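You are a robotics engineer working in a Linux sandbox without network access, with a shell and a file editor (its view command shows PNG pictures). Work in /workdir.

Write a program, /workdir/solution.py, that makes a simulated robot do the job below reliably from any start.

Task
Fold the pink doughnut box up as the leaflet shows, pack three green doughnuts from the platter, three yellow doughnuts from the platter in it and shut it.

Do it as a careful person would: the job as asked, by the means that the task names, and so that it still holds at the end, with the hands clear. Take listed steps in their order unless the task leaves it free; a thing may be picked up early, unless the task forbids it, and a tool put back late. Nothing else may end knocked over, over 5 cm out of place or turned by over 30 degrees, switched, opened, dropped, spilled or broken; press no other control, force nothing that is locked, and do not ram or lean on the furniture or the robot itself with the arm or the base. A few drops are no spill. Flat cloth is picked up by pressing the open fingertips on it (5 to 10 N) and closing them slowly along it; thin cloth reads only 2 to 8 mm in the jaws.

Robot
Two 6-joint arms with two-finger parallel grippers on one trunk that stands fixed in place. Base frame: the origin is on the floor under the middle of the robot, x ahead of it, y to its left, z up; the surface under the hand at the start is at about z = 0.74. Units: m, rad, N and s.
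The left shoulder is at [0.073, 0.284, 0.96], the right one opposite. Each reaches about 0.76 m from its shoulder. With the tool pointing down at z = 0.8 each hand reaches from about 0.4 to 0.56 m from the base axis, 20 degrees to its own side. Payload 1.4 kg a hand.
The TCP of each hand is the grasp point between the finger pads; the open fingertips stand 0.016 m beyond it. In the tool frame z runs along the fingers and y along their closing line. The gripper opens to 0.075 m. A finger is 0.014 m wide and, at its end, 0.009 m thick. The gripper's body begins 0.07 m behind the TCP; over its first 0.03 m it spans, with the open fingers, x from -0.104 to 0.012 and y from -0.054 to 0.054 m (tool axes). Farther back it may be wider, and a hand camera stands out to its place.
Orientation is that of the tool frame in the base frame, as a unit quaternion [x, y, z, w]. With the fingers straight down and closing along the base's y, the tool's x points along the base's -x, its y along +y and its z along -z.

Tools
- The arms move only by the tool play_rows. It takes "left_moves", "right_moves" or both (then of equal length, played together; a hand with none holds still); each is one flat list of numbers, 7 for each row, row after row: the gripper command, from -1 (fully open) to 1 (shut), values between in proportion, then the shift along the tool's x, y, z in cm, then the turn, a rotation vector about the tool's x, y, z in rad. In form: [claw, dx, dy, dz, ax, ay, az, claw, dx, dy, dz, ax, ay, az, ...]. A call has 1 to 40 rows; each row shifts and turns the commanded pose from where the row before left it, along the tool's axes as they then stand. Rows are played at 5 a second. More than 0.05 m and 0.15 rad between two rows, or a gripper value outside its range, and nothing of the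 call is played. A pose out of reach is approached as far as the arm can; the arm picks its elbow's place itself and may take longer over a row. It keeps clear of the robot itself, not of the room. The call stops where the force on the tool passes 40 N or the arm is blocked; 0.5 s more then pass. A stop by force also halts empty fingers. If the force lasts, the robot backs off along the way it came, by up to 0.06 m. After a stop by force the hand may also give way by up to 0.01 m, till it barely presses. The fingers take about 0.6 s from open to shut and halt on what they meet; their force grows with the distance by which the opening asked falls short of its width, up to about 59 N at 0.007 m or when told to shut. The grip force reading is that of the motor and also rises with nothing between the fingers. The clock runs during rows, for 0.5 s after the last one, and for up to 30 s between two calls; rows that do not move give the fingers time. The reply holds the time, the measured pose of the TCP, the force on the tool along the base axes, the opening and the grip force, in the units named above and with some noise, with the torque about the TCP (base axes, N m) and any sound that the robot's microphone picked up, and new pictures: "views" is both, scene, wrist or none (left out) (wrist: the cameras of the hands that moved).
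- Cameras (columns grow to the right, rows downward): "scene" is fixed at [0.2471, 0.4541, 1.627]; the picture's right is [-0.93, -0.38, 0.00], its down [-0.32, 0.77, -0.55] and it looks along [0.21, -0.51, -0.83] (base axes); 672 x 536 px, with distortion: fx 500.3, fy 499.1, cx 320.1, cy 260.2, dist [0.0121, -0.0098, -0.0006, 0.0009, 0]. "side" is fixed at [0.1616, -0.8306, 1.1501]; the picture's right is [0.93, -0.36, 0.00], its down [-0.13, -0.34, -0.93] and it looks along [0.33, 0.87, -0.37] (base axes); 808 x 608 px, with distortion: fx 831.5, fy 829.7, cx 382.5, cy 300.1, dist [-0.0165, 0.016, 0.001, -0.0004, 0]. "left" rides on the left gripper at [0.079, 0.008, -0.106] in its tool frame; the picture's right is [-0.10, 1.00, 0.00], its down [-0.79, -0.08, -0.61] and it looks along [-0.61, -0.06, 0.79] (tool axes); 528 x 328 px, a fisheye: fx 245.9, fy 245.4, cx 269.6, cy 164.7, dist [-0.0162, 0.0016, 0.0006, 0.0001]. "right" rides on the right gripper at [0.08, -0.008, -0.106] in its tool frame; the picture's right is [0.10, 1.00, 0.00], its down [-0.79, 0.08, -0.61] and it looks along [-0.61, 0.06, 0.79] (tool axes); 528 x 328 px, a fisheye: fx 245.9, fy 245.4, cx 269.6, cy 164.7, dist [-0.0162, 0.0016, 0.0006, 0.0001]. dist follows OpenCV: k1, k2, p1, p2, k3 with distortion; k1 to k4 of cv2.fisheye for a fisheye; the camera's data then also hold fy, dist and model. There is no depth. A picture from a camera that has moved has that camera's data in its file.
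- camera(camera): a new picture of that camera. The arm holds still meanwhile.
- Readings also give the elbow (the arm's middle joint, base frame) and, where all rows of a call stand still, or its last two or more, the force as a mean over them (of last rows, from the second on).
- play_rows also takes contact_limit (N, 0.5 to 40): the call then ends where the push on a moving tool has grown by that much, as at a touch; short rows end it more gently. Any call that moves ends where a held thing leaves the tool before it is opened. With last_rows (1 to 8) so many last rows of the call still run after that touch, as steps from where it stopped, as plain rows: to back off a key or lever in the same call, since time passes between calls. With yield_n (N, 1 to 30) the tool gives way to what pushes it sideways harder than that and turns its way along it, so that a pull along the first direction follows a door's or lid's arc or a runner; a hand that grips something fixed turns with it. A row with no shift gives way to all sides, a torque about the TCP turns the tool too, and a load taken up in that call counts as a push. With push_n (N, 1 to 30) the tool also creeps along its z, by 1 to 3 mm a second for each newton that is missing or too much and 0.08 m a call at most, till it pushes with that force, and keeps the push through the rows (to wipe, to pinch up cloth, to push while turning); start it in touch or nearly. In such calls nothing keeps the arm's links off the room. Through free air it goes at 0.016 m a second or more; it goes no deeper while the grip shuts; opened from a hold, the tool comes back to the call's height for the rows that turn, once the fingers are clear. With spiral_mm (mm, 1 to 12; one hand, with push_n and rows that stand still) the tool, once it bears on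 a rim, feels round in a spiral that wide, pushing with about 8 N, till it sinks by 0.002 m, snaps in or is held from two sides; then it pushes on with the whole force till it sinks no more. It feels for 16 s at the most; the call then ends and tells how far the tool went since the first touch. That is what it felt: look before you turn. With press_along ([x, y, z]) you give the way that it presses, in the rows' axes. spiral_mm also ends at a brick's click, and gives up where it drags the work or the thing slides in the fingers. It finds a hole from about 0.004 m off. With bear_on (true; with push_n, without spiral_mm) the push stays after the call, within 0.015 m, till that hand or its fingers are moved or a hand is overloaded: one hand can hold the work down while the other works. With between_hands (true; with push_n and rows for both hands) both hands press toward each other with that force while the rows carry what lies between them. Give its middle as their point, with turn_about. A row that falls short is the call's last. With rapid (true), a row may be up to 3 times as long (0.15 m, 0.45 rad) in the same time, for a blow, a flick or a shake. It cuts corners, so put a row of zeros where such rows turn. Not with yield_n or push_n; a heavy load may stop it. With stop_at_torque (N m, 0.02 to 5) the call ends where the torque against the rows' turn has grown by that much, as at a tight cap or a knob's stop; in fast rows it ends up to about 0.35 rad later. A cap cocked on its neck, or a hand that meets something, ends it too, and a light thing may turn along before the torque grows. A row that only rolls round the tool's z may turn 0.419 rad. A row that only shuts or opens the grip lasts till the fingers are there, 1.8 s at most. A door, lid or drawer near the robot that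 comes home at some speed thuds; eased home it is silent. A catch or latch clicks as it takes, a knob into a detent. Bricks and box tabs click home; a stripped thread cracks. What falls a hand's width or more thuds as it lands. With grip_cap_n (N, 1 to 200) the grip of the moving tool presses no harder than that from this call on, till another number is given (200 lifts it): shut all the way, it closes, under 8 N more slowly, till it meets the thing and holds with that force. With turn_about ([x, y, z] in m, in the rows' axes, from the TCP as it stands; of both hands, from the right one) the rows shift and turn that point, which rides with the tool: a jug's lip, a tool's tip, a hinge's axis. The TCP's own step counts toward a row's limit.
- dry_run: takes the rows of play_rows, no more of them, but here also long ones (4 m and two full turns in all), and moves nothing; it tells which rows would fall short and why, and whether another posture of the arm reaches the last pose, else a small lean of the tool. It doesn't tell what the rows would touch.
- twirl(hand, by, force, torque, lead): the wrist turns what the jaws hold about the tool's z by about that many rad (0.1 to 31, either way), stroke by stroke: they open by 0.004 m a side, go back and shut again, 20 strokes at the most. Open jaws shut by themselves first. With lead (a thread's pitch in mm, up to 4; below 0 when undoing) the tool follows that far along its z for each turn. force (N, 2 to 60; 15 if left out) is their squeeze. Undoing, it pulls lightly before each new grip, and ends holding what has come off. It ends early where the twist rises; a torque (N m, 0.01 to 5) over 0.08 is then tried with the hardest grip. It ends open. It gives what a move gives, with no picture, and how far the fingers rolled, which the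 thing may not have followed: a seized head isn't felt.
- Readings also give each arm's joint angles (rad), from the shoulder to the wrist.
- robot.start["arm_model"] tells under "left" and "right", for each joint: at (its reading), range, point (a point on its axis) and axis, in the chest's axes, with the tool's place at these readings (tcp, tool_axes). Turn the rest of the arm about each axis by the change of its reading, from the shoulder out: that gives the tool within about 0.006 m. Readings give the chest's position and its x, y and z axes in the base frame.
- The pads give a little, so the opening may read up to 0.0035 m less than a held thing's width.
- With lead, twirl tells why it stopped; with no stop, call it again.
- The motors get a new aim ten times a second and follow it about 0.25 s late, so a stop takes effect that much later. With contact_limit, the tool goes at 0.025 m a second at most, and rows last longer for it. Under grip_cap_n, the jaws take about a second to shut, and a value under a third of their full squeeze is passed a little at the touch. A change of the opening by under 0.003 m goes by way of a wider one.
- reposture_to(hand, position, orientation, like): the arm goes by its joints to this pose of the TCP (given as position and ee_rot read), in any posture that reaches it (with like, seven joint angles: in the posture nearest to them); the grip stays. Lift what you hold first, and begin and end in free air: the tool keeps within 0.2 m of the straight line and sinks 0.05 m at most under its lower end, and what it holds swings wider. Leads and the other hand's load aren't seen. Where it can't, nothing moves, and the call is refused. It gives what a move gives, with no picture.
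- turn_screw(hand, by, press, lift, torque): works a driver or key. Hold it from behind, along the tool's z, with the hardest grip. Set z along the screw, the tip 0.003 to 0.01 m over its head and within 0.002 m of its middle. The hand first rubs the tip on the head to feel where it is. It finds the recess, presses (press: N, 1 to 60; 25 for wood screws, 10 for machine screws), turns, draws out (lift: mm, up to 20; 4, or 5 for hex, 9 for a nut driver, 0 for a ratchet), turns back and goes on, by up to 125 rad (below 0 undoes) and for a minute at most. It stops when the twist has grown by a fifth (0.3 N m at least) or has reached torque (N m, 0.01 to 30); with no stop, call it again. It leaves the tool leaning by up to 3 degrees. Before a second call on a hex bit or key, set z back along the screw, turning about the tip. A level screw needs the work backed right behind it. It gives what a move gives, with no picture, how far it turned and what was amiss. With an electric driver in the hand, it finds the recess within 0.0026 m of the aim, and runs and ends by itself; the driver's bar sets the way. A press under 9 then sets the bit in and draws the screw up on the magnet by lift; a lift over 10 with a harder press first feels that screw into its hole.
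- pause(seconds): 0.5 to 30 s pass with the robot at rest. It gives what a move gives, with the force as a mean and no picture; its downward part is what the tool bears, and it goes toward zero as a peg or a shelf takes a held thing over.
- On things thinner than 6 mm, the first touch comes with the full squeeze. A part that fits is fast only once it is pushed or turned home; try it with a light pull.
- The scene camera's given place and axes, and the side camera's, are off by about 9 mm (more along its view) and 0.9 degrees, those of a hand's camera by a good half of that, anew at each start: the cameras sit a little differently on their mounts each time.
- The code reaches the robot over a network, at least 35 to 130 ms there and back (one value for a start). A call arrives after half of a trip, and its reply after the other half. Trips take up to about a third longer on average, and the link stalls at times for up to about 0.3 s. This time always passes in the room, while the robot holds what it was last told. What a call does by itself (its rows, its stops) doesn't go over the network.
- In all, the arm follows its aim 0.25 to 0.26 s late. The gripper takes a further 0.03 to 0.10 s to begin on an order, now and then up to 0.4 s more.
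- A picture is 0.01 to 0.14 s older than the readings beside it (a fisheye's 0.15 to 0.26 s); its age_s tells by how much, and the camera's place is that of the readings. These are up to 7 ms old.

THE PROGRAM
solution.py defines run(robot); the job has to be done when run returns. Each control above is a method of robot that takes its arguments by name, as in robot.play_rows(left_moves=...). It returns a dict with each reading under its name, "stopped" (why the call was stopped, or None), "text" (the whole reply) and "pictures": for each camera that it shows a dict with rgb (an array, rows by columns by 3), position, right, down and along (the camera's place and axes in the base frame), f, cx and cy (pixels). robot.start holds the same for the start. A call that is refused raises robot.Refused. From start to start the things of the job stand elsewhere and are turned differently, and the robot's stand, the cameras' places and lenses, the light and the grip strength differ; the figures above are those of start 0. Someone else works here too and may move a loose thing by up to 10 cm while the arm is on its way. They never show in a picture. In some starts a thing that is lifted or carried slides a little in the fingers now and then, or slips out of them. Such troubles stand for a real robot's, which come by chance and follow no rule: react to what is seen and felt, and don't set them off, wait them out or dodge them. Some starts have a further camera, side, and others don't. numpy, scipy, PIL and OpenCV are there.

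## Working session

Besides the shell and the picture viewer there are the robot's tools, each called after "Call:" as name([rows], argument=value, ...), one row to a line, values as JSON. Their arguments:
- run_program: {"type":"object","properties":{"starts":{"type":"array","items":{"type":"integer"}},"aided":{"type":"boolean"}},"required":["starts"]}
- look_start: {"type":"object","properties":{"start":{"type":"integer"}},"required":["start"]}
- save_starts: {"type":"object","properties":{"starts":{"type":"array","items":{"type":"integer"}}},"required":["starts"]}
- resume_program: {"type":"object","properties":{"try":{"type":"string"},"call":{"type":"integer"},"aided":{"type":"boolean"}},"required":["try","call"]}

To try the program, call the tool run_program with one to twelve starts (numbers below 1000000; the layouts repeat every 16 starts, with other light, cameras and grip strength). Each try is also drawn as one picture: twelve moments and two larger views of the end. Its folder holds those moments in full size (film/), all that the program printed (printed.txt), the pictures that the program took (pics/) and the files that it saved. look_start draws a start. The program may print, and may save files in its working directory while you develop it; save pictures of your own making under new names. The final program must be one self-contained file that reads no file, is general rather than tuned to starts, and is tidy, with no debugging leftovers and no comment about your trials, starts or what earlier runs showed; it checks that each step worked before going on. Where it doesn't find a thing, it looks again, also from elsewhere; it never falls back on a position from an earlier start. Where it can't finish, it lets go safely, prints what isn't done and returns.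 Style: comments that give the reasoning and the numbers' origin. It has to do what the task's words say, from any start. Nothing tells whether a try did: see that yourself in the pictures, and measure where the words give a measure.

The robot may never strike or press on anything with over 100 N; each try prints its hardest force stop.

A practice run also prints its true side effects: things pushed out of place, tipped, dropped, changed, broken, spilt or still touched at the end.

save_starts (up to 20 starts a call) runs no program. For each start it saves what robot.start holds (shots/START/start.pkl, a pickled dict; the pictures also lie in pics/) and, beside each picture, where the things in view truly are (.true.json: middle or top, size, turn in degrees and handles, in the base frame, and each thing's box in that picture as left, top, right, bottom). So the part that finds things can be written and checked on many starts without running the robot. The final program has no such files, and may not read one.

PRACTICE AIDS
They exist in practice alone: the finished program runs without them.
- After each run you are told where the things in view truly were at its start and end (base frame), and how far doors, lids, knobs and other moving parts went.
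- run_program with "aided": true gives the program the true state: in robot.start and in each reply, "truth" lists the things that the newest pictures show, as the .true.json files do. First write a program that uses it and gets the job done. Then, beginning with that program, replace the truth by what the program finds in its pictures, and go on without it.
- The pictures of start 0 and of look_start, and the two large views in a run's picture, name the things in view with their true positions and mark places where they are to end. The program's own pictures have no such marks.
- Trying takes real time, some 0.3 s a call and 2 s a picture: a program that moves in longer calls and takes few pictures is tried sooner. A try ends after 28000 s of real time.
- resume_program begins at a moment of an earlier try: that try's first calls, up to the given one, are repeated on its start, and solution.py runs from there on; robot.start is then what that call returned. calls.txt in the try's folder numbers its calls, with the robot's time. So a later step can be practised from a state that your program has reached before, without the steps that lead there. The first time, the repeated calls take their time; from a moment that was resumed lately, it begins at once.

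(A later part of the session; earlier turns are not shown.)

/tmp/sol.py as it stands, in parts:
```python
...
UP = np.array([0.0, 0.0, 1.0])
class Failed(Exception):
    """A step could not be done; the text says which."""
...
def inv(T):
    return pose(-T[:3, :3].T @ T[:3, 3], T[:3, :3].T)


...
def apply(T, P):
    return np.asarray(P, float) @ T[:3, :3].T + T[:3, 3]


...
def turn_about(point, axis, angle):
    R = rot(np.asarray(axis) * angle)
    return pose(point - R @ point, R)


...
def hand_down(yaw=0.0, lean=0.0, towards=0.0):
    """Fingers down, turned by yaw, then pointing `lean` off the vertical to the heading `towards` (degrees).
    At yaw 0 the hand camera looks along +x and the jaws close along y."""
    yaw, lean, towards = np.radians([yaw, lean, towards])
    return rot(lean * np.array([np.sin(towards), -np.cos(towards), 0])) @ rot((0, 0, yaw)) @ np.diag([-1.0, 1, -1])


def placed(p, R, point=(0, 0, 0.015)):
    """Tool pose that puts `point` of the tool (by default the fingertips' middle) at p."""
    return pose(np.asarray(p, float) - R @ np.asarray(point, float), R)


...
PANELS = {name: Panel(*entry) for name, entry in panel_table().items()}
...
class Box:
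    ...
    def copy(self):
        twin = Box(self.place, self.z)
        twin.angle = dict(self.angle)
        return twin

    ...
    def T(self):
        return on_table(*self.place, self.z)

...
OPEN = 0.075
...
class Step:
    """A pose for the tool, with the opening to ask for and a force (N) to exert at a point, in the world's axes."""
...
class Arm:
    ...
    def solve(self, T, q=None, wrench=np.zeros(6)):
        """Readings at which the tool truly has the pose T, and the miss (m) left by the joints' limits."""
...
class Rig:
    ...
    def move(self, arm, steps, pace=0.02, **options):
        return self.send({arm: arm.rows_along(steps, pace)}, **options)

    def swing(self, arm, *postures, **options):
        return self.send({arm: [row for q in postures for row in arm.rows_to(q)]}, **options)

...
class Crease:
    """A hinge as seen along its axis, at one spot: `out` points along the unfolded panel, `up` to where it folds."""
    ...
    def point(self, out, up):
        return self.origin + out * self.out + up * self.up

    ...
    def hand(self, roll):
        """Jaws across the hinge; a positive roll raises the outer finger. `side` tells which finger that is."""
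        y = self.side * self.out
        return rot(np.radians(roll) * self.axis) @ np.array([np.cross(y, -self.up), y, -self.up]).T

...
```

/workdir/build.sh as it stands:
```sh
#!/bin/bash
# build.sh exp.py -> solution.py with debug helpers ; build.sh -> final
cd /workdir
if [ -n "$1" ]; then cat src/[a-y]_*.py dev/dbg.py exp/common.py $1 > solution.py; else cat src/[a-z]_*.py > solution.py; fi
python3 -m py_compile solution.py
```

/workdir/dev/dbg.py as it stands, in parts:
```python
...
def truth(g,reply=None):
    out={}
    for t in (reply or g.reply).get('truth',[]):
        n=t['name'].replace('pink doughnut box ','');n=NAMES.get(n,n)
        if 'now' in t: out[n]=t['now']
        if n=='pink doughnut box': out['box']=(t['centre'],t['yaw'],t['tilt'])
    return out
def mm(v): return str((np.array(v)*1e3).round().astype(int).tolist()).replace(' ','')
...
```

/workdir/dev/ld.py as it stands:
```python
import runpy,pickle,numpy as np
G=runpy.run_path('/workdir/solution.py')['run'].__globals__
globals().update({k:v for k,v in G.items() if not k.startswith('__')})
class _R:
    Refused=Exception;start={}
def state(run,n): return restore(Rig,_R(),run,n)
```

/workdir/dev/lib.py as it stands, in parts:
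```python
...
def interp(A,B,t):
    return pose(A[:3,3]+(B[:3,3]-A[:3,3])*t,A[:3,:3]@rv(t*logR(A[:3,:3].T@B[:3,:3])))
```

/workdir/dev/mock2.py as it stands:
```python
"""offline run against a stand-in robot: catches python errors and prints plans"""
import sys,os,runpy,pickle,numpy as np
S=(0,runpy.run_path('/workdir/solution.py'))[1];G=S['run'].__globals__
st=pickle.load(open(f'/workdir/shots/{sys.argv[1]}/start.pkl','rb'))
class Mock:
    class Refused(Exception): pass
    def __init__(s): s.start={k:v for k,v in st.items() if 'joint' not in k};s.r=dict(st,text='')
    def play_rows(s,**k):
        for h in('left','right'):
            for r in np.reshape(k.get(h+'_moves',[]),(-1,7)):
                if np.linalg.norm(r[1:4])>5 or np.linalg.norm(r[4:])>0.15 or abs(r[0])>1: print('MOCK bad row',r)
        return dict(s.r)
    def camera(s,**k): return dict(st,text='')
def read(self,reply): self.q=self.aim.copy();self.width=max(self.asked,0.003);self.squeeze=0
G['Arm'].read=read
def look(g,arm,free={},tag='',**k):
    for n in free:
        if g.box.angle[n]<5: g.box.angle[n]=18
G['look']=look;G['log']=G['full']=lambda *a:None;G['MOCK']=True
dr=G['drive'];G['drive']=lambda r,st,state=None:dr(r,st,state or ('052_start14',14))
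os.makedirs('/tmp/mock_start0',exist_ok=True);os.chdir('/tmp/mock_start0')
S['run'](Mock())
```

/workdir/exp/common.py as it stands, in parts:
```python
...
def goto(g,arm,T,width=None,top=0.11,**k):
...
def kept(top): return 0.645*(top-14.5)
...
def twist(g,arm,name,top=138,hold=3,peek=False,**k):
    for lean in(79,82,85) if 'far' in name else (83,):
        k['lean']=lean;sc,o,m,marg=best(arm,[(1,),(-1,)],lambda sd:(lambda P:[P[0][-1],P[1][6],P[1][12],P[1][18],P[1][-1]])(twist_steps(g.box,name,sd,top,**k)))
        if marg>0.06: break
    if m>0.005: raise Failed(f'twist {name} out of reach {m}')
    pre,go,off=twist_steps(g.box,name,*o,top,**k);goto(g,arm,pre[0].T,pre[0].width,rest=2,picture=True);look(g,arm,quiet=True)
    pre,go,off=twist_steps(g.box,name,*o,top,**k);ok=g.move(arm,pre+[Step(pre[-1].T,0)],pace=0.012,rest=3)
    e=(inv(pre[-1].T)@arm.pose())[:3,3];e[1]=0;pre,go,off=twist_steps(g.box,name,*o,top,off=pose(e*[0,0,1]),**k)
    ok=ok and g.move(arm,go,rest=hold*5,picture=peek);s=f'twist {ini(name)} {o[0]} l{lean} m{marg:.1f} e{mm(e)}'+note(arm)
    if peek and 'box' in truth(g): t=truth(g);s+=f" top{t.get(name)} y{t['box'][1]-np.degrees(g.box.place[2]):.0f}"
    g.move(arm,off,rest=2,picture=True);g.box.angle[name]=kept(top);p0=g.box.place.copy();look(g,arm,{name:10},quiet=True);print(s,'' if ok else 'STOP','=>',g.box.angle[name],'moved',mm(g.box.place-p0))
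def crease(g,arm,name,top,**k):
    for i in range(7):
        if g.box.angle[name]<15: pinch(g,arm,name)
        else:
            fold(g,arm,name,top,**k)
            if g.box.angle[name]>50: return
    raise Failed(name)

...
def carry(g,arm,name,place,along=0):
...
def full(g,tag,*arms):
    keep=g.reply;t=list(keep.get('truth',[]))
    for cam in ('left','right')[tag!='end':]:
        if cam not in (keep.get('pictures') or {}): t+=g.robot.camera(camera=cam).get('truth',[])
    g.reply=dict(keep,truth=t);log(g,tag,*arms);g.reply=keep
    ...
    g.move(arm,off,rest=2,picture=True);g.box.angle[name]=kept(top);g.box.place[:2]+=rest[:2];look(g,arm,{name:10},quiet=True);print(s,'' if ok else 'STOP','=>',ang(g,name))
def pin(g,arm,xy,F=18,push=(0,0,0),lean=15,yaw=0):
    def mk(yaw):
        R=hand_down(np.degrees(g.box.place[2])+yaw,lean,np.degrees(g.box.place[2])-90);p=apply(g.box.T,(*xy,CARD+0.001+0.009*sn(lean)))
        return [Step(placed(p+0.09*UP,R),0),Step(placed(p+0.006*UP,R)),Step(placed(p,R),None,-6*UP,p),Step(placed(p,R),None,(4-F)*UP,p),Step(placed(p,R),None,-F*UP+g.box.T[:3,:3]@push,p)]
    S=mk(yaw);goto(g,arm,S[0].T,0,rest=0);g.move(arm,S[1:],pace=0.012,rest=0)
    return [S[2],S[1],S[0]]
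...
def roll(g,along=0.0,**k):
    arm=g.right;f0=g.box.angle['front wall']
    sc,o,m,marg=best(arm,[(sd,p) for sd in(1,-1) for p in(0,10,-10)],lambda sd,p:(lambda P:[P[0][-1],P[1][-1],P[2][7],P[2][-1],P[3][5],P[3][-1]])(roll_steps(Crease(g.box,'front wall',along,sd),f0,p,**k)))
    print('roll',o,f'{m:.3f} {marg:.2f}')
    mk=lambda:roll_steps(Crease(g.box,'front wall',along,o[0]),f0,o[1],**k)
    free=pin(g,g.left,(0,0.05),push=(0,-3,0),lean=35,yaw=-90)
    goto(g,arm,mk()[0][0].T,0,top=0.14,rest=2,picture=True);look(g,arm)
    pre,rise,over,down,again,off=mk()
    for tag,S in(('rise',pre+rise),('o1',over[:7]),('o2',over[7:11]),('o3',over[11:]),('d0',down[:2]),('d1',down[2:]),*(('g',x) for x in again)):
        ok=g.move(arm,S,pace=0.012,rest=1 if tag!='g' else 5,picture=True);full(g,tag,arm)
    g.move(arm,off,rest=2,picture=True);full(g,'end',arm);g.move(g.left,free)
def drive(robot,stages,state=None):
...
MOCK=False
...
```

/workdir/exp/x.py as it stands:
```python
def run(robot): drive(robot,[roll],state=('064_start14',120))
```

```bash
cd /workdir; python3 - <<'E'
s=open('exp/common.py').read()
s=s.replace("for lean in(79,82,85) if 'far' in name else (83,):","for lean in(88,) if 'back' in name else (79,82,85) if 'far' in name else (83,):")
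s=s.replace("free=pin(g,g.left,(0,0.05),push","free=pin(g,g.left,(0,0.05),F=13,push")
s+='''
def s_bears(g):
    g.swing(g.right,g.park[g.right]);carry(g,g.left,'far side',(0.405,0.2,0))
    twist(g,g.left,'near back ear',145,hold=4,peek=True);carry(g,g.left,'far side',(0.405,0.2,0));twist(g,g.left,'far back ear',145,hold=4,peek=True);full(g,'end')
def s_nwing(g): carry(g,g.left,'far side',(0.405,0.17,0));crease(g,g.left,'near wing',152,peek=True)
def s_fwing(g): carry(g,g.left,'far side',(0.39,0.17,0));crease(g,g.left,'far wing',152,peek=True)
def s_flap(g): crease(g,g.left,'lid flap',152,peek=True);full(g,'end')
'''
open('exp/common.py','w').write(s)
E
echo "def run(robot): drive(robot,[s_bears,s_nwing,s_fwing,s_flap],state=('066_start14',143))" > exp/x.py; ./build.sh exp/x.py; time python3 dev/mock2.py 14
```

```text
carry [0,0,0] 
twist nbe -1 l88 m0.5 e[0,0,0] [w3 g0 F6]  => 84.1725 moved [0,0,0]
twist fbe -1 l88 m0.5 e[0,0,0] [w3 g0 F8]  => 84.1725 moved [0,0,0]
saved 156 
carry [0,0,0] 
pinch nw -1 m0.4 e0 [w3 g0 F19] [w3 g0 F12]  => 18
fold nw -1 m0.1 d90 18>152 [w3 g0 F2]  => 88.6875
saved 170 
carry [0,0,0] 
pinch fw 1 m0.5 e-0 [w3 g0 F19] [w3 g0 F16]  => 18
fold fw -1 m0.3 d0 18>152 [w3 g0 F1]  => 88.6875
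saved 184 
pinch lf 1 m0.6 e-0 [w3 g0 F18] [w3 g0 F11]  => 18
fold lf 1 m0.4 d0 18>152 [w3 g0 F2]  => 88.6875
saved 196 
real	0m6.296s
user	0m6.386s
sys	0m0.121s
```

Call:
resume_program(try="066_start14", call=143, aided=true)

```text
start 14: the program ran to its end; ended at 695 s after 87 calls; force stops 1, the hardest at 40 N; side effects: none; picture: runs/067_start14/film.png
truly, at the start (base frame, m): pink doughnut box middle [0.449, 0.243, 0.741], turned -5.0 degrees; green doughnut middle [0.445, -0.131, 0.755], turned -69.0 degrees; pink doughnut box inside top [0.449, 0.245, 0.743], turned -5.0 degrees; green doughnut middle [0.385, -0.039, 0.755], turned 78.0 degrees; green doughnut middle [0.537, -0.07, 0.755], turned 2.0 degrees; yellow doughnut middle [0.522, -0.147, 0.755], turned 73.0 degrees; yellow doughnut middle [0.369, -0.115, 0.755], turned 149.0 degrees; yellow doughnut middle [0.461, -0.055, 0.755], turned -140.0 degrees; pink doughnut box left front ear middle [0.307, 0.148, 0.741], turned to -0.0 degrees (shut 90.0, open 0.0); pink doughnut box left side middle [0.316, 0.255, 0.741], turned to 0.0 degrees (shut 90.0, open 0.0); pink doughnut box front wall middle [0.44, 0.138, 0.741], turned to -0.0 degrees (shut 90.0, open 0.0); pink doughnut box wall top middle [0.437, 0.11, 0.741], turned to -0.0 degrees (shut 90.0, open 0.0); pink doughnut box inner wall middle [0.435, 0.083, 0.741], turned to -0.0 degrees (shut 90.0, open 0.0); platter middle [0.453, -0.093, 0.746], turned -102.0 degrees; pink doughnut box left back ear middle [0.326, 0.361, 0.741], turned to 0.0 degrees (shut 90.0, open 0.0); pink doughnut box back wall middle [0.459, 0.349, 0.741], turned to -0.0 degrees (shut 90.0, open 0.0)
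truly, at the end (base frame, m): pink doughnut box middle [0.389, 0.172, 0.741], turned -1.0 degrees; green doughnut middle [0.445, -0.131, 0.755], turned -69.0 degrees; pink doughnut box inside top [0.389, 0.173, 0.743], turned -1.0 degrees; green doughnut middle [0.385, -0.039, 0.755], turned 78.0 degrees; green doughnut middle [0.537, -0.07, 0.755], turned 2.0 degrees; yellow doughnut middle [0.522, -0.147, 0.755], turned 73.0 degrees; yellow doughnut middle [0.369, -0.115, 0.755], turned 149.0 degrees; yellow doughnut middle [0.461, -0.055, 0.755], turned -140.0 degrees; pink doughnut box lid flap middle [0.396, 0.455, 0.762], turned to 90.5 degrees (shut 90.0, open 0.0); pink doughnut box lid middle [0.394, 0.379, 0.741], turned to -0.0 degrees (shut 90.0, open 0.0); pink doughnut box left lid wing middle [0.29, 0.385, 0.76], turned to 89.5 degrees (shut 90.0, open 0.0); pink doughnut box right lid wing middle [0.5, 0.379, 0.76], turned to 87.3 degrees (shut 90.0, open 0.0); pink doughnut box back wall middle [0.392, 0.278, 0.741], turned to 0.0 degrees (shut 90.0, open 0.0); pink doughnut box right back ear middle [0.475, 0.258, 0.766], turned to 67.1 degrees (shut 90.0, open 0.0); pink doughnut box left back ear middle [0.309, 0.256, 0.766], turned to 82.2 degrees (shut 90.0, open 0.0); purple t-shirt middle [0.425, -0.473, 0.77]
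truly, parts that move: pink doughnut box left front ear turns from 90 (shut) to 0 (open) degrees: -0 at the start, -0 to 101.6 on the way, 89.6 at the end; pink doughnut box left side turns from 90 (shut) to 0 (open) degrees: 0 at the start, 0 to 90.4 on the way, 89.1 at the end; pink doughnut box front wall turns from 90 (shut) to 0 (open) degrees: -0 at the start, -0 to 91.8 on the way, 89.5 at the end; pink doughnut box wall top turns from 90 (shut) to 0 (open) degrees: -0 at the start, -0 to 97.8 on the way, 78.7 at the end; pink doughnut box inner wall turns from 90 (shut) to 0 (open) degrees: -0 at the start, -0 to 108.8 on the way, 100.3 at the end; pink doughnut box left back ear turns from 90 (shut) to 0 (open) degrees: 0 at the start, -15.1 to 143.7 on the way, 82.2 at the end; pink doughnut box back wall turns from 90 (shut) to 0 (open) degrees: -0 at the start, -0.3 to 3.9 on the way, 0 at the end; pink doughnut box right side turns from 90 (shut) to 0 (open) degrees: 88.6 at the start, 88.6 to 90 on the way, 89.7 at the end
state ([0.353, 0.18, 0.771], -1.0, 10) {'fw': 90, 'wt': 75, 'iw': 105, 'bw': 4, 'fs': 90, 'ffe': 90, 'fbe': -20, 'ns': 90, 'nfe': 90, 'nbe': -15}
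carry [-6,-4,16] 
twist nbe -1 l88 m0.5 e[0,0,2] [w2 g51 F7] top143.7 y-0  => 83.1 moved [-6,-2,-13]
  look 0.07 [-21,17] -8 fbe=67+-4(67.8)
  OFF TRUTH [24,-41,444]
twist fbe -1 l88 m0.5 e[0,0,5] [w2 g51 F9] top117.8 y25  => 67.8 moved [-24,41,-444]
162 end box[-7,4,2]y1t0 fbe=68 bw=-0 nbe=83 wt=78
saved 162 
carry [0,0,-10] 
pinch nw -1 m0.4 e5 [w60 g14 F19] [w0 g31 F9]  => 0.6
pinch nw -1 m0.4 e4 [w56 g12 F17] [w33 g11 F12]  => 18.7
182 top l[-166,221,15] e[3,1,1] r[0,0,-1] F[2,0,3] R4 w2.8 g6 box[-87,8,2]y2t0 nw=151
fold nw -1 m0.1 d90 19>152 [w3 g6 F3]  => 89.9
saved 183 
pinch fw -1 m0.5 e-1 [w64 g7 F18] [w0 g32 F8]  => 0.3
pinch fw 1 m0.5 e-3 [w66 g11 F18] [w0 g14 F12]  => 0.6
pinch fw -1 m0.4 e-1 [w66 g8 F18] [w18 g0 F9]  => 14.6
pinch fw -1 m0.4 e-1 [w63 g10 F17] [w34 g11 F10]  => 19.0
215 top l[78,220,14] e[-1,0,-1] r[0,0,0] F[4,0,0] R4 w2.4 g11 box[-3,7,2]y1t0 fw=152 nw=90
fold fw -1 m0.4 d0 19>152 [w2 g11 F0]  => 90.5
saved 216 
pinch lf 1 m0.6 e-1 [w62 g11 F18] [w7 g0 F8]  => 19.5
227 top l[3,258,14] e[3,-1,-1] r[0,0,0] F[1,0,2] R4 w1.5 g51 box[-1,5,2]y1t0 lf=152 fw=87
fold lf 1 m0.4 d0 20>152 [w2 g51 F2]  => 90.5
229 end box[-5,11,1]y1t0 lf=90
saved 229
```

```bash
cd /workdir
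python3 - <<'E'
s=open('exp/common.py').read()
s=s.replace("def pin(g,arm,xy,F=18,push=(0,0,0),lean=15,yaw=0):","def pin(g,arm,xy,F=18,push=(0,0,0),lean=15,yaw=0,towards=-90):")
s=s.replace("lean,np.degrees(g.box.place[2])-90);p=apply(g.box.T,(*xy","lean,np.degrees(g.box.place[2])+towards);p=apply(g.box.T,(*xy")
s+='''
def lift_steps(box,top,along=0.03,M=0.42):
    b=box.copy()
    def S(t,ask,F=0,up=0):
        b.angle['back wall']=t;c=Crease(b,'lid flap',along,1);lag=-13*t/top
        return Step(turn_about(c.origin,c.axis,np.radians(lag))@placed(c.point(0,0.018+up),c.hand(0)),ask,F*c.up,c.origin)
    t1=kept(top)
    return [S(0,0.04,up=0.06),S(0,0.04),S(0,0)],[S(t,0,M/0.2*min(1,t/14.5)) for t in np.linspace(0,top,10)],[S(t1+8,0,1),S(t1,0),S(t1,0.04),S(t1,0.04,up=0.06)]
def hook(box,bw,lid,lean,d,M=0,w=OPEN,drag=0,along=0,off=0,up=0):
    b=box.copy();b.angle['back wall']=bw;b.angle['lid']=lid;c=Crease(b,'lid flap',along,1);R=Crease(box,'back wall',along,1).hand(lean)
    rho=bw+lid-90-lean;corner=c.point(0.0015,-0.0015)
    p=corner+d*R[:,2] if rho<0 else corner-d*c.out
    F=M/(0.152-d)*(c.up-drag*c.out) if lid>0 else M/(corner[2]-box.z)*-box.T[:3,1]
    return Step(placed(p+off*R[:,1]+up*UP,R,(0,w/2,0.015)),w,F,p)
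def s_raise(g):
    L,Rr=g.left,g.right
    goto(g,L,lift_steps(g.box,45)[0][0].T,0.04,rest=0)
    free=pin(g,Rr,(-0.04,0.01),F=13,lean=25,towards=90)
    pre,go,off=lift_steps(g.box,48)
    g.move(L,pre,pace=0.012,rest=3);g.move(L,go,pace=0.012,rest=15,picture=True);full(g,'lift',L,Rr)
    g.move(L,off,picture=True);full(g,'let',L);t=truth(g);b0=t.get('back wall',20)
    H=lambda *a,**k:hook(g.box,*a,along=0.03,**k)
    goto(g,L,H(b0,0,0,0.016,off=0.015,up=0.07).T,OPEN,top=0.15,rest=0)
    g.move(L,[H(b0,0,0,0.016,off=0.015),H(b0,0,0,0.016)]+[H(t,0,np.interp(t,(40,90),(0,-15)),0.016,np.interp(t,(b0,48),(0,0.42))) for t in np.linspace(b0,60,6)],pace=0.012,picture=True);full(g,'r60',L,Rr)
    g.move(L,[H(t,0,np.interp(t,(40,90),(0,-15)),0.016,0.42) for t in np.linspace(65,92,6)]+[H(91,8,-15,0.016,0.33)],pace=0.012,rest=25,picture=True);full(g,'r90',L,Rr)
    g.move(L,[H(t,0,-10,0.016,np.interp(t,(55,90),(0,0.15))) for t in (85,70,55)]+[H(55,0,-10,0.016,off=0.015),H(55,0,-10,0.016,off=0.015,up=0.07)],picture=True);g.move(Rr,free,picture=True);full(g,'end',L)
def s_close(g):
    L,Rr=g.left,g.right;b0=g.box.angle['back wall'];yaw=np.degrees(g.box.place[2])
    R=hand_down(yaw+90,35,yaw+90);stop=lambda y,z:Step(placed(apply(g.box.T,(0,y,z)),R,(0.006,0,0.015)),0.06)
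    goto(g,Rr,stop(-0.10,0.10).T,0.06,rest=0);g.move(Rr,[stop(-0.095,0.04),stop(-0.0835,0.04)],pace=0.012)
    H=lambda *a,**k:hook(g.box,*a,**k)
    goto(g,L,H(b0,0,-10,0.016,off=0.015,up=0.07).T,OPEN,top=0.25,rest=0)
    def run(tag,S,rest=1): ok=g.move(L,S,pace=0.012,rest=rest,picture=True);full(g,tag,L)
    run('c0',[H(b0,0,-10,0.016,off=0.015)]+[H(t,0,-15,0.014,np.interp(t,(b0,90),(0,0.2))) for t in np.linspace(b0,90,5)])
    C=lambda t,lean,**k:H(90,t,lean,np.interp(t,(0,35),(0.014,0.03)),np.interp(t,(0,14),(0.15,0.42)),drag=0.55,**k)
    run('c20',[C(t,-15) for t in np.linspace(4,20,5)])
    run('c40',[C(t,-15) for t in np.linspace(24,40,5)])
    g.move(Rr,[stop(-0.11,0.05),stop(-0.19,0.12)],picture=True)
    D=lambda t,lean,w,bw=90:H(bw,t,lean,0.03,0.36,w=w,drag=0.3)
    run('c55',[D(t,np.interp(t,(40,60),(-15,22)),OPEN) for t in np.linspace(44,56,4)])
    run('c66',[D(60,22,0.05),D(63,22,0.04),D(66,22,0.03,88)],rest=5)
    run('c78',[D(t,22,0.03,88) for t in(70,74,78,82)],rest=3)
    run('c90',[D(82,15,0.04),D(86,5,0.04),H(90,90,0,0.03,0.9,w=0.04)],rest=10)
    run('up',[H(90,90,0,0.03,0,w=0.04),H(90,90,0,0.03,0,w=0.04,up=0.2)],rest=10)
'''
open('exp/common.py','w').write(s)
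E
echo "def run(robot): drive(robot,[s_raise],state=('067_start14',229))" > exp/x.py; ./build.sh exp/x.py; cd dev; cat > t3.py <<'E'
from ld import *
g=state('067_start14',229);L=g.left;print(g.box.place)
def chk(tag,arm,S):
    q=None;o=tag
    for st in S:
        q,e=arm.solve(st.T,q,st.wrench);o+=f' {e*1e3:.0f}/{min((q-arm.range[:,0]).min(),(arm.range[:,1]-q).min()):.2f}'
    print(o)
pre,go,off=lift_steps(g.box,48);chk('lift',L,pre+go[::3]+off)
H=lambda *a,**k:hook(g.box,*a,**k)
chk('hook',L,[H(20,0,0,0.016,off=0.015,up=0.07),H(20,0,0,0.016),H(55,0,-10,0.016,off=0.015,up=0.07),H(60,0,-6,0.016),H(90,0,-15,0.016),H(90,40,-15,0.03),H(90,56,15,0.03),H(90,66,22,0.03),H(90,82,22,0.03),H(90,90,0,0.03,up=0.2)])
print([mm(apply(inv(g.box.T),apply(s.T,(0,0,0.015)))) for s in (H(20,0,0,0.016),H(90,0,0,0.016),H(90,66,22,0.03,w=0.03))],H(90,66,22,0.03,0.4).T[:3,2],H(90,66,22,0.03,0.4,drag=0.5).wrench,H(60,0,22,0.03,0.4,drag=0.5).wrench)
E
python3 t3.py; cd ..; python3 dev/mock2.py 14
```

```text
[ 0.394  0.161 -0.033]
lift 0/0.49 0/0.67 0/0.67 0/0.67 0/0.62 0/0.51 0/0.33 0/0.53 0/0.59 0/0.59 0/0.39
hook 0/0.44 0/0.69 0/0.05 0/0.32 0/0.25 0/0.44 0/0.21 0/0.14 0/0.21 20/0.02
['[0,235,54]', '[0,45,189]', '[0,-45,97]'] [ 0.012  0.374 -0.927] [ 0.005  0.164 -3.662 -0.148  0.005 -0.   ] [-0.074 -2.259 -0.     0.    -0.     0.   ]
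saved 240 
```

Call:
resume_program(try="067_start14", call=229, aided=true)

```text
start 14: the program ran to its end; ended at 746 s after 21 calls; force stops 0; side effects: none; picture: runs/068_start14/film.png
truly, at the start (base frame, m): pink doughnut box middle [0.449, 0.243, 0.741], turned -5.0 degrees; green doughnut middle [0.445, -0.131, 0.755], turned -69.0 degrees; pink doughnut box inside top [0.449, 0.245, 0.743], turned -5.0 degrees; green doughnut middle [0.385, -0.039, 0.755], turned 78.0 degrees; green doughnut middle [0.537, -0.07, 0.755], turned 2.0 degrees; yellow doughnut middle [0.522, -0.147, 0.755], turned 73.0 degrees; yellow doughnut middle [0.369, -0.115, 0.755], turned 149.0 degrees; yellow doughnut middle [0.461, -0.055, 0.755], turned -140.0 degrees; pink doughnut box left front ear middle [0.307, 0.148, 0.741], turned to -0.0 degrees (shut 90.0, open 0.0); pink doughnut box left side middle [0.316, 0.255, 0.741], turned to 0.0 degrees (shut 90.0, open 0.0); pink doughnut box front wall middle [0.44, 0.138, 0.741], turned to -0.0 degrees (shut 90.0, open 0.0); pink doughnut box wall top middle [0.437, 0.11, 0.741], turned to -0.0 degrees (shut 90.0, open 0.0); pink doughnut box inner wall middle [0.435, 0.083, 0.741], turned to -0.0 degrees (shut 90.0, open 0.0); platter middle [0.453, -0.093, 0.746], turned -102.0 degrees; pink doughnut box left back ear middle [0.326, 0.361, 0.741], turned to 0.0 degrees (shut 90.0, open 0.0); pink doughnut box back wall middle [0.459, 0.349, 0.741], turned to -0.0 degrees (shut 90.0, open 0.0)
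truly, at the end (base frame, m): pink doughnut box middle [0.458, 0.168, 0.741], turned 20.0 degrees; green doughnut middle [0.445, -0.131, 0.755], turned -69.0 degrees; pink doughnut box inside top [0.458, 0.169, 0.743], turned 20.0 degrees; green doughnut middle [0.385, -0.039, 0.755], turned 78.0 degrees; green doughnut middle [0.537, -0.07, 0.755], turned 2.0 degrees; yellow doughnut middle [0.522, -0.147, 0.755], turned 73.0 degrees; yellow doughnut middle [0.369, -0.115, 0.755], turned 149.0 degrees; yellow doughnut middle [0.461, -0.055, 0.755], turned -140.0 degrees; pink doughnut box left side middle [0.356, 0.13, 0.766], turned to 89.3 degrees (shut 90.0, open 0.0); pink doughnut box left front ear middle [0.41, 0.066, 0.766], turned to 89.6 degrees (shut 90.0, open 0.0); pink doughnut box wall top middle [0.486, 0.094, 0.791], turned to 78.8 degrees (shut 90.0, open 0.0); pink doughnut box left back ear middle [0.353, 0.216, 0.766], turned to 82.3 degrees (shut 90.0, open 0.0); pink doughnut box inner wall middle [0.484, 0.098, 0.768], turned to 100.2 degrees (shut 90.0, open 0.0); pink doughnut box front wall middle [0.487, 0.091, 0.766], turned to 89.5 degrees (shut 90.0, open 0.0); pink doughnut box back wall middle [0.421, 0.267, 0.741], turned to 0.0 degrees (shut 90.0, open 0.0); pink doughnut box right side middle [0.561, 0.206, 0.766], turned to 88.9 degrees (shut 90.0, open 0.0)
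truly, parts that move: pink doughnut box left front ear turns from 90 (shut) to 0 (open) degrees: -0 at the start, -0 to 90 on the way, 89.6 at the end; pink doughnut box left side turns from 90 (shut) to 0 (open) degrees: 0 at the start, 0 to 90.3 on the way, 89.3 at the end; pink doughnut box front wall turns from 90 (shut) to 0 (open) degrees: -0 at the start, -0 to 90.5 on the way, 89.5 at the end; pink doughnut box wall top turns from 90 (shut) to 0 (open) degrees: -0 at the start, -0 to 78.8 on the way, 78.8 at the end; pink doughnut box inner wall turns from 90 (shut) to 0 (open) degrees: -0 at the start, -0 to 104.6 on the way, 100.2 at the end; pink doughnut box left back ear turns from 90 (shut) to 0 (open) degrees: 0 at the start, -15.1 to 143.8 on the way, 82.3 at the end; pink doughnut box back wall turns from 90 (shut) to 0 (open) degrees: -0 at the start, -0.3 to 3.8 on the way, 0 at the end; pink doughnut box right front ear turns from 90 (shut) to 0 (open) degrees: 90 at the start, 89.6 to 90 on the way, 89.6 at the end
state ([0.458, 0.167, 0.742], 20.0, 0) {'fw': 90, 'wt': 79, 'iw': 100, 'fs': 90, 'ffe': 90, 'fbe': 61, 'ns': 89, 'nfe': 90, 'nbe': 82}
240 lift l[29,202,168] e[-1,-4,2] r[-1,0,0] F[0,0,-1] R4 w0.0 g40 r[-69,-3,8] e[-2,-2,1] r[-1,0,0] F[0,0,12] R14 w0.0 g34 box[-3,8,1]y1t0
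242 let l[30,246,150] e[0,-2,0] r[0,0,0] F[0,1,-2] R1 w39.8 g0 box[-3,8,1]y1t0
245 r60 l[31,132,166] e[1,-13,1] r[-2,0,0] F[0,0,-2] R2 w75.3 g0 r[-69,-3,8] e[-2,-2,1] r[-1,0,0] F[0,0,12] R14 w0.0 g35 box[-3,8,1]y1t0
247 r90 l[30,18,201] e[0,-6,4] r[-1,0,0] F[0,2,3] R6 w74.9 g0 r[-69,-3,8] e[-2,-2,1] r[-1,0,0] F[0,0,12] R13 w0.0 g34 box[-3,8,1]y1t0
250 end l[30,175,225] e[0,1,0] r[0,0,0] F[0,0,0] R4 w74.9 g0 box[-2,9,1]y1t0
saved 250
```

```bash
cd /workdir; cat > exp/x.py <<'E'
def s_a(g): carry(g,g.left,'near side',(0.405,0.17,0));crease(g,g.left,'near wing',153)
def s_b(g): carry(g,g.left,'far side',(0.39,0.17,0));crease(g,g.left,'far wing',153);crease(g,g.left,'lid flap',153);carry(g,g.left,'far side',(0.37,0.17,0))
def run(robot): drive(robot,[s_a,s_b,s_raise,s_close],state=('067_start14',229))
E
sed -i "s/g.move(Rr,free,picture=True);full(g,'end',L)/g.move(Rr,free,picture=True);full(g,'end',L);g.box.angle['back wall']=g.last.get('back wall',55)/" exp/common.py
./build.sh exp/x.py; python3 dev/mock2.py 14 | tail -3
```

```text
carry [0,0,0] 
saved 250 
saved 261 /workdir/solution.py:996: RuntimeWarning: invalid value encountered in scalar divide
  F=M/(0.152-d)*(c.up-drag*c.out) if lid>0 else M/(corner[2]-box.z)*-box.T[:3,1]
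Traceback (most recent call last):
  File "/workdir/dev/mock2.py", line 22, in <module>
    S['run'](Mock())
    ~~~~~~~~^^^^^^^^
  File "/workdir/solution.py", line 1030, in run
    def run(robot): drive(robot,[s_a,s_b,s_raise,s_close],state=('067_start14',229))
                    ~~~~~^^^^^^^^^^^^^^^^^^^^^^^^^^^^^^^^^^^^^^^^^^^^^^^^^^^^^^^^^^^
  File "/workdir/dev/mock2.py", line 20, in <lambda>
    dr=G['drive'];G['drive']=lambda r,st,state=None:dr(r,st,state or ('052_start14',14))
                                                    ~~^^^^^^^^^^^^^^^^^^^^^^^^^^^^^^^^^^
  File "/workdir/solution.py", line 967, in drive
    for st in stages: st(g);save(g)
                      ~~^^^
  File "/workdir/solution.py", line 1017, in s_close
    run('c0',[H(b0,0,-10,0.016,off=0.015)]+[H(t,0,-15,0.014,np.interp(t,(b0,90),(0,0.2))) for t in np.linspace(b0,90,5)])
    ~~~^^^^^^^^^^^^^^^^^^^^^^^^^^^^^^^^^^^^^^^^^^^^^^^^^^^^^^^^^^^^^^^^^^^^^^^^^^^^^^^^^^^^^^^^^^^^^^^^^^^^^^^^^^^^^^^^^^
  File "/workdir/solution.py", line 1016, in run
    def run(tag,S,rest=1): ok=g.move(L,S,pace=0.012,rest=rest,picture=True);full(g,tag,L)
                              ~~~~~~^^^^^^^^^^^^^^^^^^^^^^^^^^^^^^^^^^^^^^^
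  File "/workdir/solution.py", line 565, in move
    return self.send({arm: arm.rows_along(steps, pace)}, **options)
                           ~~~~~~~~~~~~~~^^^^^^^^^^^^^
  File "/workdir/solution.py", line 513, in rows_along
    rows += self.row(self.solve(blend(A, step.T, k / count), self.aim, wrench)[0], wrench)
            ~~~~~~~~^^^^^^^^^^^^^^^^^^^^^^^^^^^^^^^^^^^^^^^^^^^^^^^^^^^^^^^^^^^^^^^^^^^^^^
  File "/workdir/solution.py", line 487, in row
    count = int(max(np.linalg.norm(change[:3, 3]) / 0.049, np.linalg.norm(rotvec(change[:3, :3])) / 0.148)) + 1
            ~~~^^^^^^^^^^^^^^^^^^^^^^^^^^^^^^^^^^^^^^^^^^^^^^^^^^^^^^^^^^^^^^^^^^^^^^^^^^^^^^^^^^^^^^^^^^^^
ValueError: cannot convert float NaN to integer
```

```bash
cd /workdir; sed -i "s/g.box.angle\['back wall'\]=g.last.get('back wall',55)/g.box.angle['back wall']=max(45,g.last.get('back wall',55))/" exp/common.py
./build.sh exp/x.py; python3 dev/mock2.py 14 | tail -3
```

```text
saved 250 
saved 261 
saved 273 
```

Call:
resume_program(try="067_start14", call=229, aided=true)

```text
start 14: the program crashed; ended at 882 s after 61 calls; force stops 0; side effects: box is still touched; picture: runs/069_start14/film.png
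truly, at the start (base frame, m): pink doughnut box middle [0.449, 0.243, 0.741], turned -5.0 degrees; green doughnut middle [0.445, -0.131, 0.755], turned -69.0 degrees; pink doughnut box inside top [0.449, 0.245, 0.743], turned -5.0 degrees; green doughnut middle [0.385, -0.039, 0.755], turned 78.0 degrees; green doughnut middle [0.537, -0.07, 0.755], turned 2.0 degrees; yellow doughnut middle [0.522, -0.147, 0.755], turned 73.0 degrees; yellow doughnut middle [0.369, -0.115, 0.755], turned 149.0 degrees; yellow doughnut middle [0.461, -0.055, 0.755], turned -140.0 degrees; pink doughnut box left front ear middle [0.307, 0.148, 0.741], turned to -0.0 degrees (shut 90.0, open 0.0); pink doughnut box left side middle [0.316, 0.255, 0.741], turned to 0.0 degrees (shut 90.0, open 0.0); pink doughnut box front wall middle [0.44, 0.138, 0.741], turned to -0.0 degrees (shut 90.0, open 0.0); pink doughnut box wall top middle [0.437, 0.11, 0.741], turned to -0.0 degrees (shut 90.0, open 0.0); pink doughnut box inner wall middle [0.435, 0.083, 0.741], turned to -0.0 degrees (shut 90.0, open 0.0); platter middle [0.453, -0.093, 0.746], turned -102.0 degrees; pink doughnut box left back ear middle [0.326, 0.361, 0.741], turned to 0.0 degrees (shut 90.0, open 0.0); pink doughnut box back wall middle [0.459, 0.349, 0.741], turned to -0.0 degrees (shut 90.0, open 0.0)
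truly, at the end (base frame, m): pink doughnut box middle [0.364, 0.182, 0.741], turned 1.0 degrees; green doughnut middle [0.445, -0.131, 0.755], turned -69.0 degrees; pink doughnut box inside top [0.364, 0.184, 0.743], turned 1.0 degrees; green doughnut middle [0.385, -0.039, 0.755], turned 78.0 degrees; green doughnut middle [0.537, -0.07, 0.755], turned 2.0 degrees; yellow doughnut middle [0.522, -0.147, 0.755], turned 73.0 degrees; yellow doughnut middle [0.369, -0.115, 0.755], turned 149.0 degrees; yellow doughnut middle [0.461, -0.055, 0.755], turned -140.0 degrees; pink doughnut box lid flap middle [0.36, 0.449, 0.823], turned to 76.0 degrees (shut 90.0, open 0.0); pink doughnut box left side middle [0.254, 0.181, 0.766], turned to 89.1 degrees (shut 90.0, open 0.0); pink doughnut box lid middle [0.361, 0.383, 0.772], turned to 23.6 degrees (shut 90.0, open 0.0); pink doughnut box left front ear middle [0.285, 0.102, 0.766], turned to 89.6 degrees (shut 90.0, open 0.0); pink doughnut box inner wall middle [0.365, 0.107, 0.768], turned to 100.0 degrees (shut 90.0, open 0.0); pink doughnut box left back ear middle [0.281, 0.263, 0.766], turned to 82.0 degrees (shut 90.0, open 0.0); pink doughnut box front wall middle [0.365, 0.1, 0.766], turned to 89.5 degrees (shut 90.0, open 0.0); pink doughnut box wall top middle [0.365, 0.103, 0.791], turned to 79.1 degrees (shut 90.0, open 0.0)
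truly, parts that move: pink doughnut box left front ear turns from 90 (shut) to 0 (open) degrees: -0 at the start, -0 to 89.6 on the way, 89.6 at the end; pink doughnut box left side turns from 90 (shut) to 0 (open) degrees: 0 at the start, 0 to 89.4 on the way, 89.1 at the end; pink doughnut box front wall turns from 90 (shut) to 0 (open) degrees: -0 at the start, -0 to 89.5 on the way, 89.5 at the end; pink doughnut box wall top turns from 90 (shut) to 0 (open) degrees: -0 at the start, -0 to 79.1 on the way, 79.1 at the end; pink doughnut box inner wall turns from 90 (shut) to 0 (open) degrees: -0 at the start, -0 to 100.3 on the way, 100 at the end; pink doughnut box left back ear turns from 90 (shut) to 0 (open) degrees: 0 at the start, 0 to 82.4 on the way, 82 at the end; pink doughnut box back wall turns from 90 (shut) to 0 (open) degrees: -0 at the start, -0.1 to 8.1 on the way, 0 at the end; pink doughnut box lid flap turns from 90 (shut) to 0 (open) degrees: 0 at the start, 0 to 152 on the way, 76 at the end
48 the left forearm leant on something, up to 6 N
fold nw -1 m0.1 d90 18>153 [w2 g9 F2]  => 89.8
saved 248 
pinch fw 1 m0.5 e-3 [w66 g10 F17] [w16 g0 F8]  => 19.7
fold fw -1 m0.3 d0 20>153 [w2 g31 F1]  => 91.0
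pinch lf 1 m0.6 e2 [w60 g11 F18] [w14 g0 F9]  => 13.2
pinch lf 1 m0.6 e-0 [w60 g10 F19] [w34 g16 F10]  => 16.3
fold lf 1 m0.4 d0 16>153 [w2 g16 F2]  => 90.3
carry [-8,4,14] 
saved 281 
287 lift l[28,194,159] e[-2,-11,-8] r[-3,0,-1] F[0,-1,-4] R7 w2.1 g51 r[-43,9,9] e[-3,-1,1] r[-1,0,0] F[0,-1,15] R17 w0.1 g38 box[2,7,1]y0t0 lf=59 lid=55 bw=8
289 let l[30,248,152] e[0,0,1] r[0,0,0] F[-1,1,-3] R1 w40.0 g0 box[2,8,1]y0t0 lf=76 bw=0
solution.py:996: RuntimeWarning: invalid value encountered in scalar divide
  F=M/(0.152-d)*(c.up-drag*c.out) if lid>0 else M/(corner[2]-box.z)*-box.T[:3,1]
Traceback (most recent call last):
  File "solution.py", line 1030, in run
    def run(robot): drive(robot,[s_a,s_b,s_raise,s_close],state=('067_start14',229))
                    ~~~~~^^^^^^^^^^^^^^^^^^^^^^^^^^^^^^^^^^^^^^^^^^^^^^^^^^^^^^^^^^^
  File "solution.py", line 967, in drive
    for st in stages: st(g);save(g)
                      ~~^^^
  File "solution.py", line 1007, in s_raise
    g.move(L,[H(b0,0,0,0.016,off=0.015),H(b0,0,0,0.016)]+[H(t,0,np.interp(t,(40,90),(0,-15)),0.016,np.interp(t,(b0,48),(0,0.42))) for t in np.linspace(b0,60,6)],pace=0.012,picture=True);full(g,'r60',L,Rr)
    ~~~~~~^^^^^^^^^^^^^^^^^^^^^^^^^^^^^^^^^^^^^^^^^^^^^^^^^^^^^^^^^^^^^^^^^^^^^^^^^^^^^^^^^^^^^^^^^^^^^^^^^^^^^^^^^^^^^^^^^^^^^^^^^^^^^^^^^^^^^^^^^^^^^^^^^^^^^^^^^^^^^^^^^^^^^^^^^^^^^^^
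  File "solution.py", line 565, in move
    return self.send({arm: arm.rows_along(steps, pace)}, **options)
                           ~~~~~~~~~~~~~~^^^^^^^^^^^^^
  File "solution.py", line 513, in rows_along
    rows += self.row(self.solve(blend(A, step.T, k / count), self.aim, wrench)[0], wrench)
            ~~~~~~~~^^^^^^^^^^^^^^^^^^^^^^^^^^^^^^^^^^^^^^^^^^^^^^^^^^^^^^^^^^^^^^^^^^^^^^
  File "solution.py", line 487, in row
    count = int(max(np.linalg.norm(change[:3, 3]) / 0.049, np.linalg.norm(rotvec(change[:3, :3])) / 0.148)) + 1
            ~~~^^^^^^^^^^^^^^^^^^^^^^^^^^^^^^^^^^^^^^^^^^^^^^^^^^^^^^^^^^^^^^^^^^^^^^^^^^^^^^^^^^^^^^^^^^^^
ValueError: cannot convert float NaN to integer
```

```bash
cd /workdir; python3 - <<'E'
s=open('exp/common.py').read()
s=s.replace("lag=-13*t/top","lag=-3*t/top")
s=s.replace("ask,F*c.up,c.origin)\n    t1=kept(top)","ask,F*c.up+pull*c.out,c.origin)\n    t1=kept(top)")
s=s.replace("def S(t,ask,F=0,up=0):\n        b.angle['back wall']=t","def S(t,ask,F=0,up=0,pull=0):\n        b.angle['back wall']=t")
s=s.replace("[S(t,0,M/0.2*min(1,t/14.5)) for t in np.linspace(0,top,10)],[S(t1+8,0,1),S(t1,0)","[S(t,0,M/0.2*min(1,t/14.5),pull=5) for t in np.linspace(0,top,10)],[S(t1+8,0,1,pull=3),S(t1,0)")
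s=s.replace("b0=t.get('back wall',20)\n","b0=t.get('back wall',20)\n    if b0<12 and not MOCK: raise Failed('lift')\n")
s=s.replace("[H(b0,0,0,0.016,off=0.015),H(b0,0,0,0.016)]+[H(t,0,np.interp(t,(40,90),(0,-15)),0.016,np","[H(b0,0,0,0.026,off=0.015),H(b0,0,0,0.026)]+[H(t,0,np.interp(t,(40,90),(0,-15)),np.interp(t,(b0,60),(0.026,0.016)),np")
open('exp/common.py','w').write(s)
E
./build.sh exp/x.py; python3 dev/mock2.py 14 | tail -3
```

```text
saved 250 
saved 261 
saved 273 
```

Call:
resume_program(try="067_start14", call=229, aided=true)

```text
start 14: the program ran to its end; ended at 909 s after 74 calls; force stops 0; side effects: box is still touched; picture: runs/070_start14/film.png
truly, at the start (base frame, m): pink doughnut box middle [0.449, 0.243, 0.741], turned -5.0 degrees; green doughnut middle [0.445, -0.131, 0.755], turned -69.0 degrees; pink doughnut box inside top [0.449, 0.245, 0.743], turned -5.0 degrees; green doughnut middle [0.385, -0.039, 0.755], turned 78.0 degrees; green doughnut middle [0.537, -0.07, 0.755], turned 2.0 degrees; yellow doughnut middle [0.522, -0.147, 0.755], turned 73.0 degrees; yellow doughnut middle [0.369, -0.115, 0.755], turned 149.0 degrees; yellow doughnut middle [0.461, -0.055, 0.755], turned -140.0 degrees; pink doughnut box left front ear middle [0.307, 0.148, 0.741], turned to -0.0 degrees (shut 90.0, open 0.0); pink doughnut box left side middle [0.316, 0.255, 0.741], turned to 0.0 degrees (shut 90.0, open 0.0); pink doughnut box front wall middle [0.44, 0.138, 0.741], turned to -0.0 degrees (shut 90.0, open 0.0); pink doughnut box wall top middle [0.437, 0.11, 0.741], turned to -0.0 degrees (shut 90.0, open 0.0); pink doughnut box inner wall middle [0.435, 0.083, 0.741], turned to -0.0 degrees (shut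 90.0, open 0.0); platter middle [0.453, -0.093, 0.746], turned -102.0 degrees; pink doughnut box left back ear middle [0.326, 0.361, 0.741], turned to 0.0 degrees (shut 90.0, open 0.0); pink doughnut box back wall middle [0.459, 0.349, 0.741], turned to -0.0 degrees (shut 90.0, open 0.0)
truly, at the end (base frame, m): pink doughnut box middle [0.363, 0.184, 0.741], turned 0.0 degrees; green doughnut middle [0.445, -0.131, 0.755], turned -69.0 degrees; pink doughnut box inside top [0.363, 0.185, 0.743], turned 0.0 degrees; green doughnut middle [0.385, -0.039, 0.755], turned 78.0 degrees; green doughnut middle [0.537, -0.07, 0.755], turned 2.0 degrees; yellow doughnut middle [0.522, -0.147, 0.755], turned 73.0 degrees; yellow doughnut middle [0.369, -0.115, 0.755], turned 149.0 degrees; yellow doughnut middle [0.461, -0.055, 0.755], turned -140.0 degrees; pink doughnut box left side middle [0.254, 0.183, 0.766], turned to 89.1 degrees (shut 90.0, open 0.0); pink doughnut box left front ear middle [0.283, 0.105, 0.766], turned to 89.6 degrees (shut 90.0, open 0.0); pink doughnut box inner wall middle [0.364, 0.109, 0.768], turned to 100.1 degrees (shut 90.0, open 0.0); pink doughnut box left back ear middle [0.28, 0.265, 0.766], turned to 82.0 degrees (shut 90.0, open 0.0); pink doughnut box front wall middle [0.364, 0.102, 0.766], turned to 89.5 degrees (shut 90.0, open 0.0); pink doughnut box wall top middle [0.364, 0.105, 0.791], turned to 78.9 degrees (shut 90.0, open 0.0); pink doughnut box lid flap middle [0.361, 0.451, 0.82], turned to 80.1 degrees (shut 90.0, open 0.0); pink doughnut box back wall middle [0.362, 0.29, 0.741], turned to 0.0 degrees (shut 90.0, open 0.0)
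truly, parts that move: pink doughnut box left front ear turns from 90 (shut) to 0 (open) degrees: -0 at the start, -0 to 89.6 on the way, 89.6 at the end; pink doughnut box left side turns from 90 (shut) to 0 (open) degrees: 0 at the start, 0 to 89.4 on the way, 89.1 at the end; pink doughnut box front wall turns from 90 (shut) to 0 (open) degrees: -0 at the start, -0 to 89.5 on the way, 89.5 at the end; pink doughnut box wall top turns from 90 (shut) to 0 (open) degrees: -0 at the start, -0 to 78.9 on the way, 78.9 at the end; pink doughnut box inner wall turns from 90 (shut) to 0 (open) degrees: -0 at the start, -0 to 100.3 on the way, 100.1 at the end; pink doughnut box left back ear turns from 90 (shut) to 0 (open) degrees: 0 at the start, 0 to 82.4 on the way, 82 at the end; pink doughnut box back wall turns from 90 (shut) to 0 (open) degrees: -0 at the start, -0.1 to 8.4 on the way, 0 at the end; pink doughnut box lid flap turns from 90 (shut) to 0 (open) degrees: 0 at the start, 0 to 150.3 on the way, 80.1 at the end
state ([0.458, 0.167, 0.742], 20.0, 0) {'fw': 90, 'wt': 79, 'iw': 100, 'fs': 90, 'ffe': 90, 'fbe': 61, 'ns': 89, 'nfe': 90, 'nbe': 82}
carry [-1,-3,0] 
pinch nw -1 m0.4 e6 [w56 g10 F16] [w10 g0 F10]  => 14.2
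pinch nw -1 m0.4 e7 [w52 g11 F16] [w35 g14 F12]  => 17.7
  TXT 253 the left forearm leant on something, up to 5 N
  TXT 254 the left forearm leant on something, up to 5 N
  TXT 255 the left forearm leant on something, up to 6 N
fold nw -1 m0.1 d90 18>153 [w2 g15 F3]  => 90.1
saved 255 
pinch fw -1 m0.5 e-2 [w64 g12 F18] [w12 g0 F10]  => 14.1
pinch fw -1 m0.5 e-2 [w64 g8 F18] [w39 g7 F11]  => 19.0
fold fw -1 m0.2 d0 19>153 [w3 g6 F1]  => 90.6
pinch lf 1 m0.7 e1 [w60 g9 F18] [w0 g5 F7]  => 13.4
pinch lf 1 m0.7 e-2 [w61 g7 F17] [w35 g12 F10]  => 17.1
  TXT 291 the left forearm leant on something, up to 7 N
  TXT 292 the left forearm leant on something, up to 7 N
  TXT 293 the left forearm leant on something, up to 7 N
fold lf 1 m0.4 d0 17>153 [w2 g21 F1]  => 89.2
carry [-11,2,8] 
saved 295 
301 lift l[29,196,161] e[-1,-8,-3] r[-1,1,-1] F[-1,-5,-5] R7 w1.6 g51 r[-41,12,10] e[-1,2,3] r[0,0,0] F[0,-1,15] R16 w0.0 g36 box[4,10,3]y-0t1 lf=71 lid=52 bw=8
303 let l[29,239,152] e[-1,-3,3] r[0,0,0] F[0,0,-1] R2 w39.8 g0 box[4,12,1]y-0t0 lf=80 bw=0
FAILED lift
```

```bash
cd /workdir
cat > exp/x.py <<'E'
def s_e(g):
    carry(g,g.left,'near side',(0.405,0.17,0));free=pin(g,g.right,(-0.06,0.0),F=13,lean=25,towards=90)
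    twist(g,g.left,'far back ear',148,hold=5,peek=True,F=4);g.move(g.right,free,rest=0);g.swing(g.right,g.park[g.right])
def s_a(g): crease(g,g.left,'near wing',152)
def s_b(g): carry(g,g.left,'far side',(0.39,0.17,0));crease(g,g.left,'far wing',154);crease(g,g.left,'lid flap',154,along=0.03);carry(g,g.left,'far side',(0.38,0.17,0))
def run(robot): drive(robot,[s_e,s_a,s_b,s_raise,s_close],state=('067_start14',229))
E
python3 - <<'E'
import sys;sys.path.insert(0,'/workdir/dev')
from ld import *
print(PANELS['lid flap'].axis)
E
sed -i 's/along=0.03);carry/along=-0.035);carry/' exp/x.py
./build.sh exp/x.py; python3 dev/mock2.py 14 | tail -13
```

```text
[1. 0. 0.]
carry [0,0,0] 
twist fbe -1 l88 m0.5 e[0,0,0] [w3 g0 F3]  => 86.1075 moved [0,0,0]
saved 240 
fold nw -1 m0.1 d80 90>152 [w3 g0 F2]  => 88.6875
saved 245 
carry [0,0,0] 
fold fw -1 m0.2 d0 87>154 [w3 g0 F1]  => 89.9775
fold lf 1 m0.4 d0 90>154 [w3 g0 F2]  => 89.9775
carry [0,0,0] 
saved 259 
saved 270 
saved 282 
```

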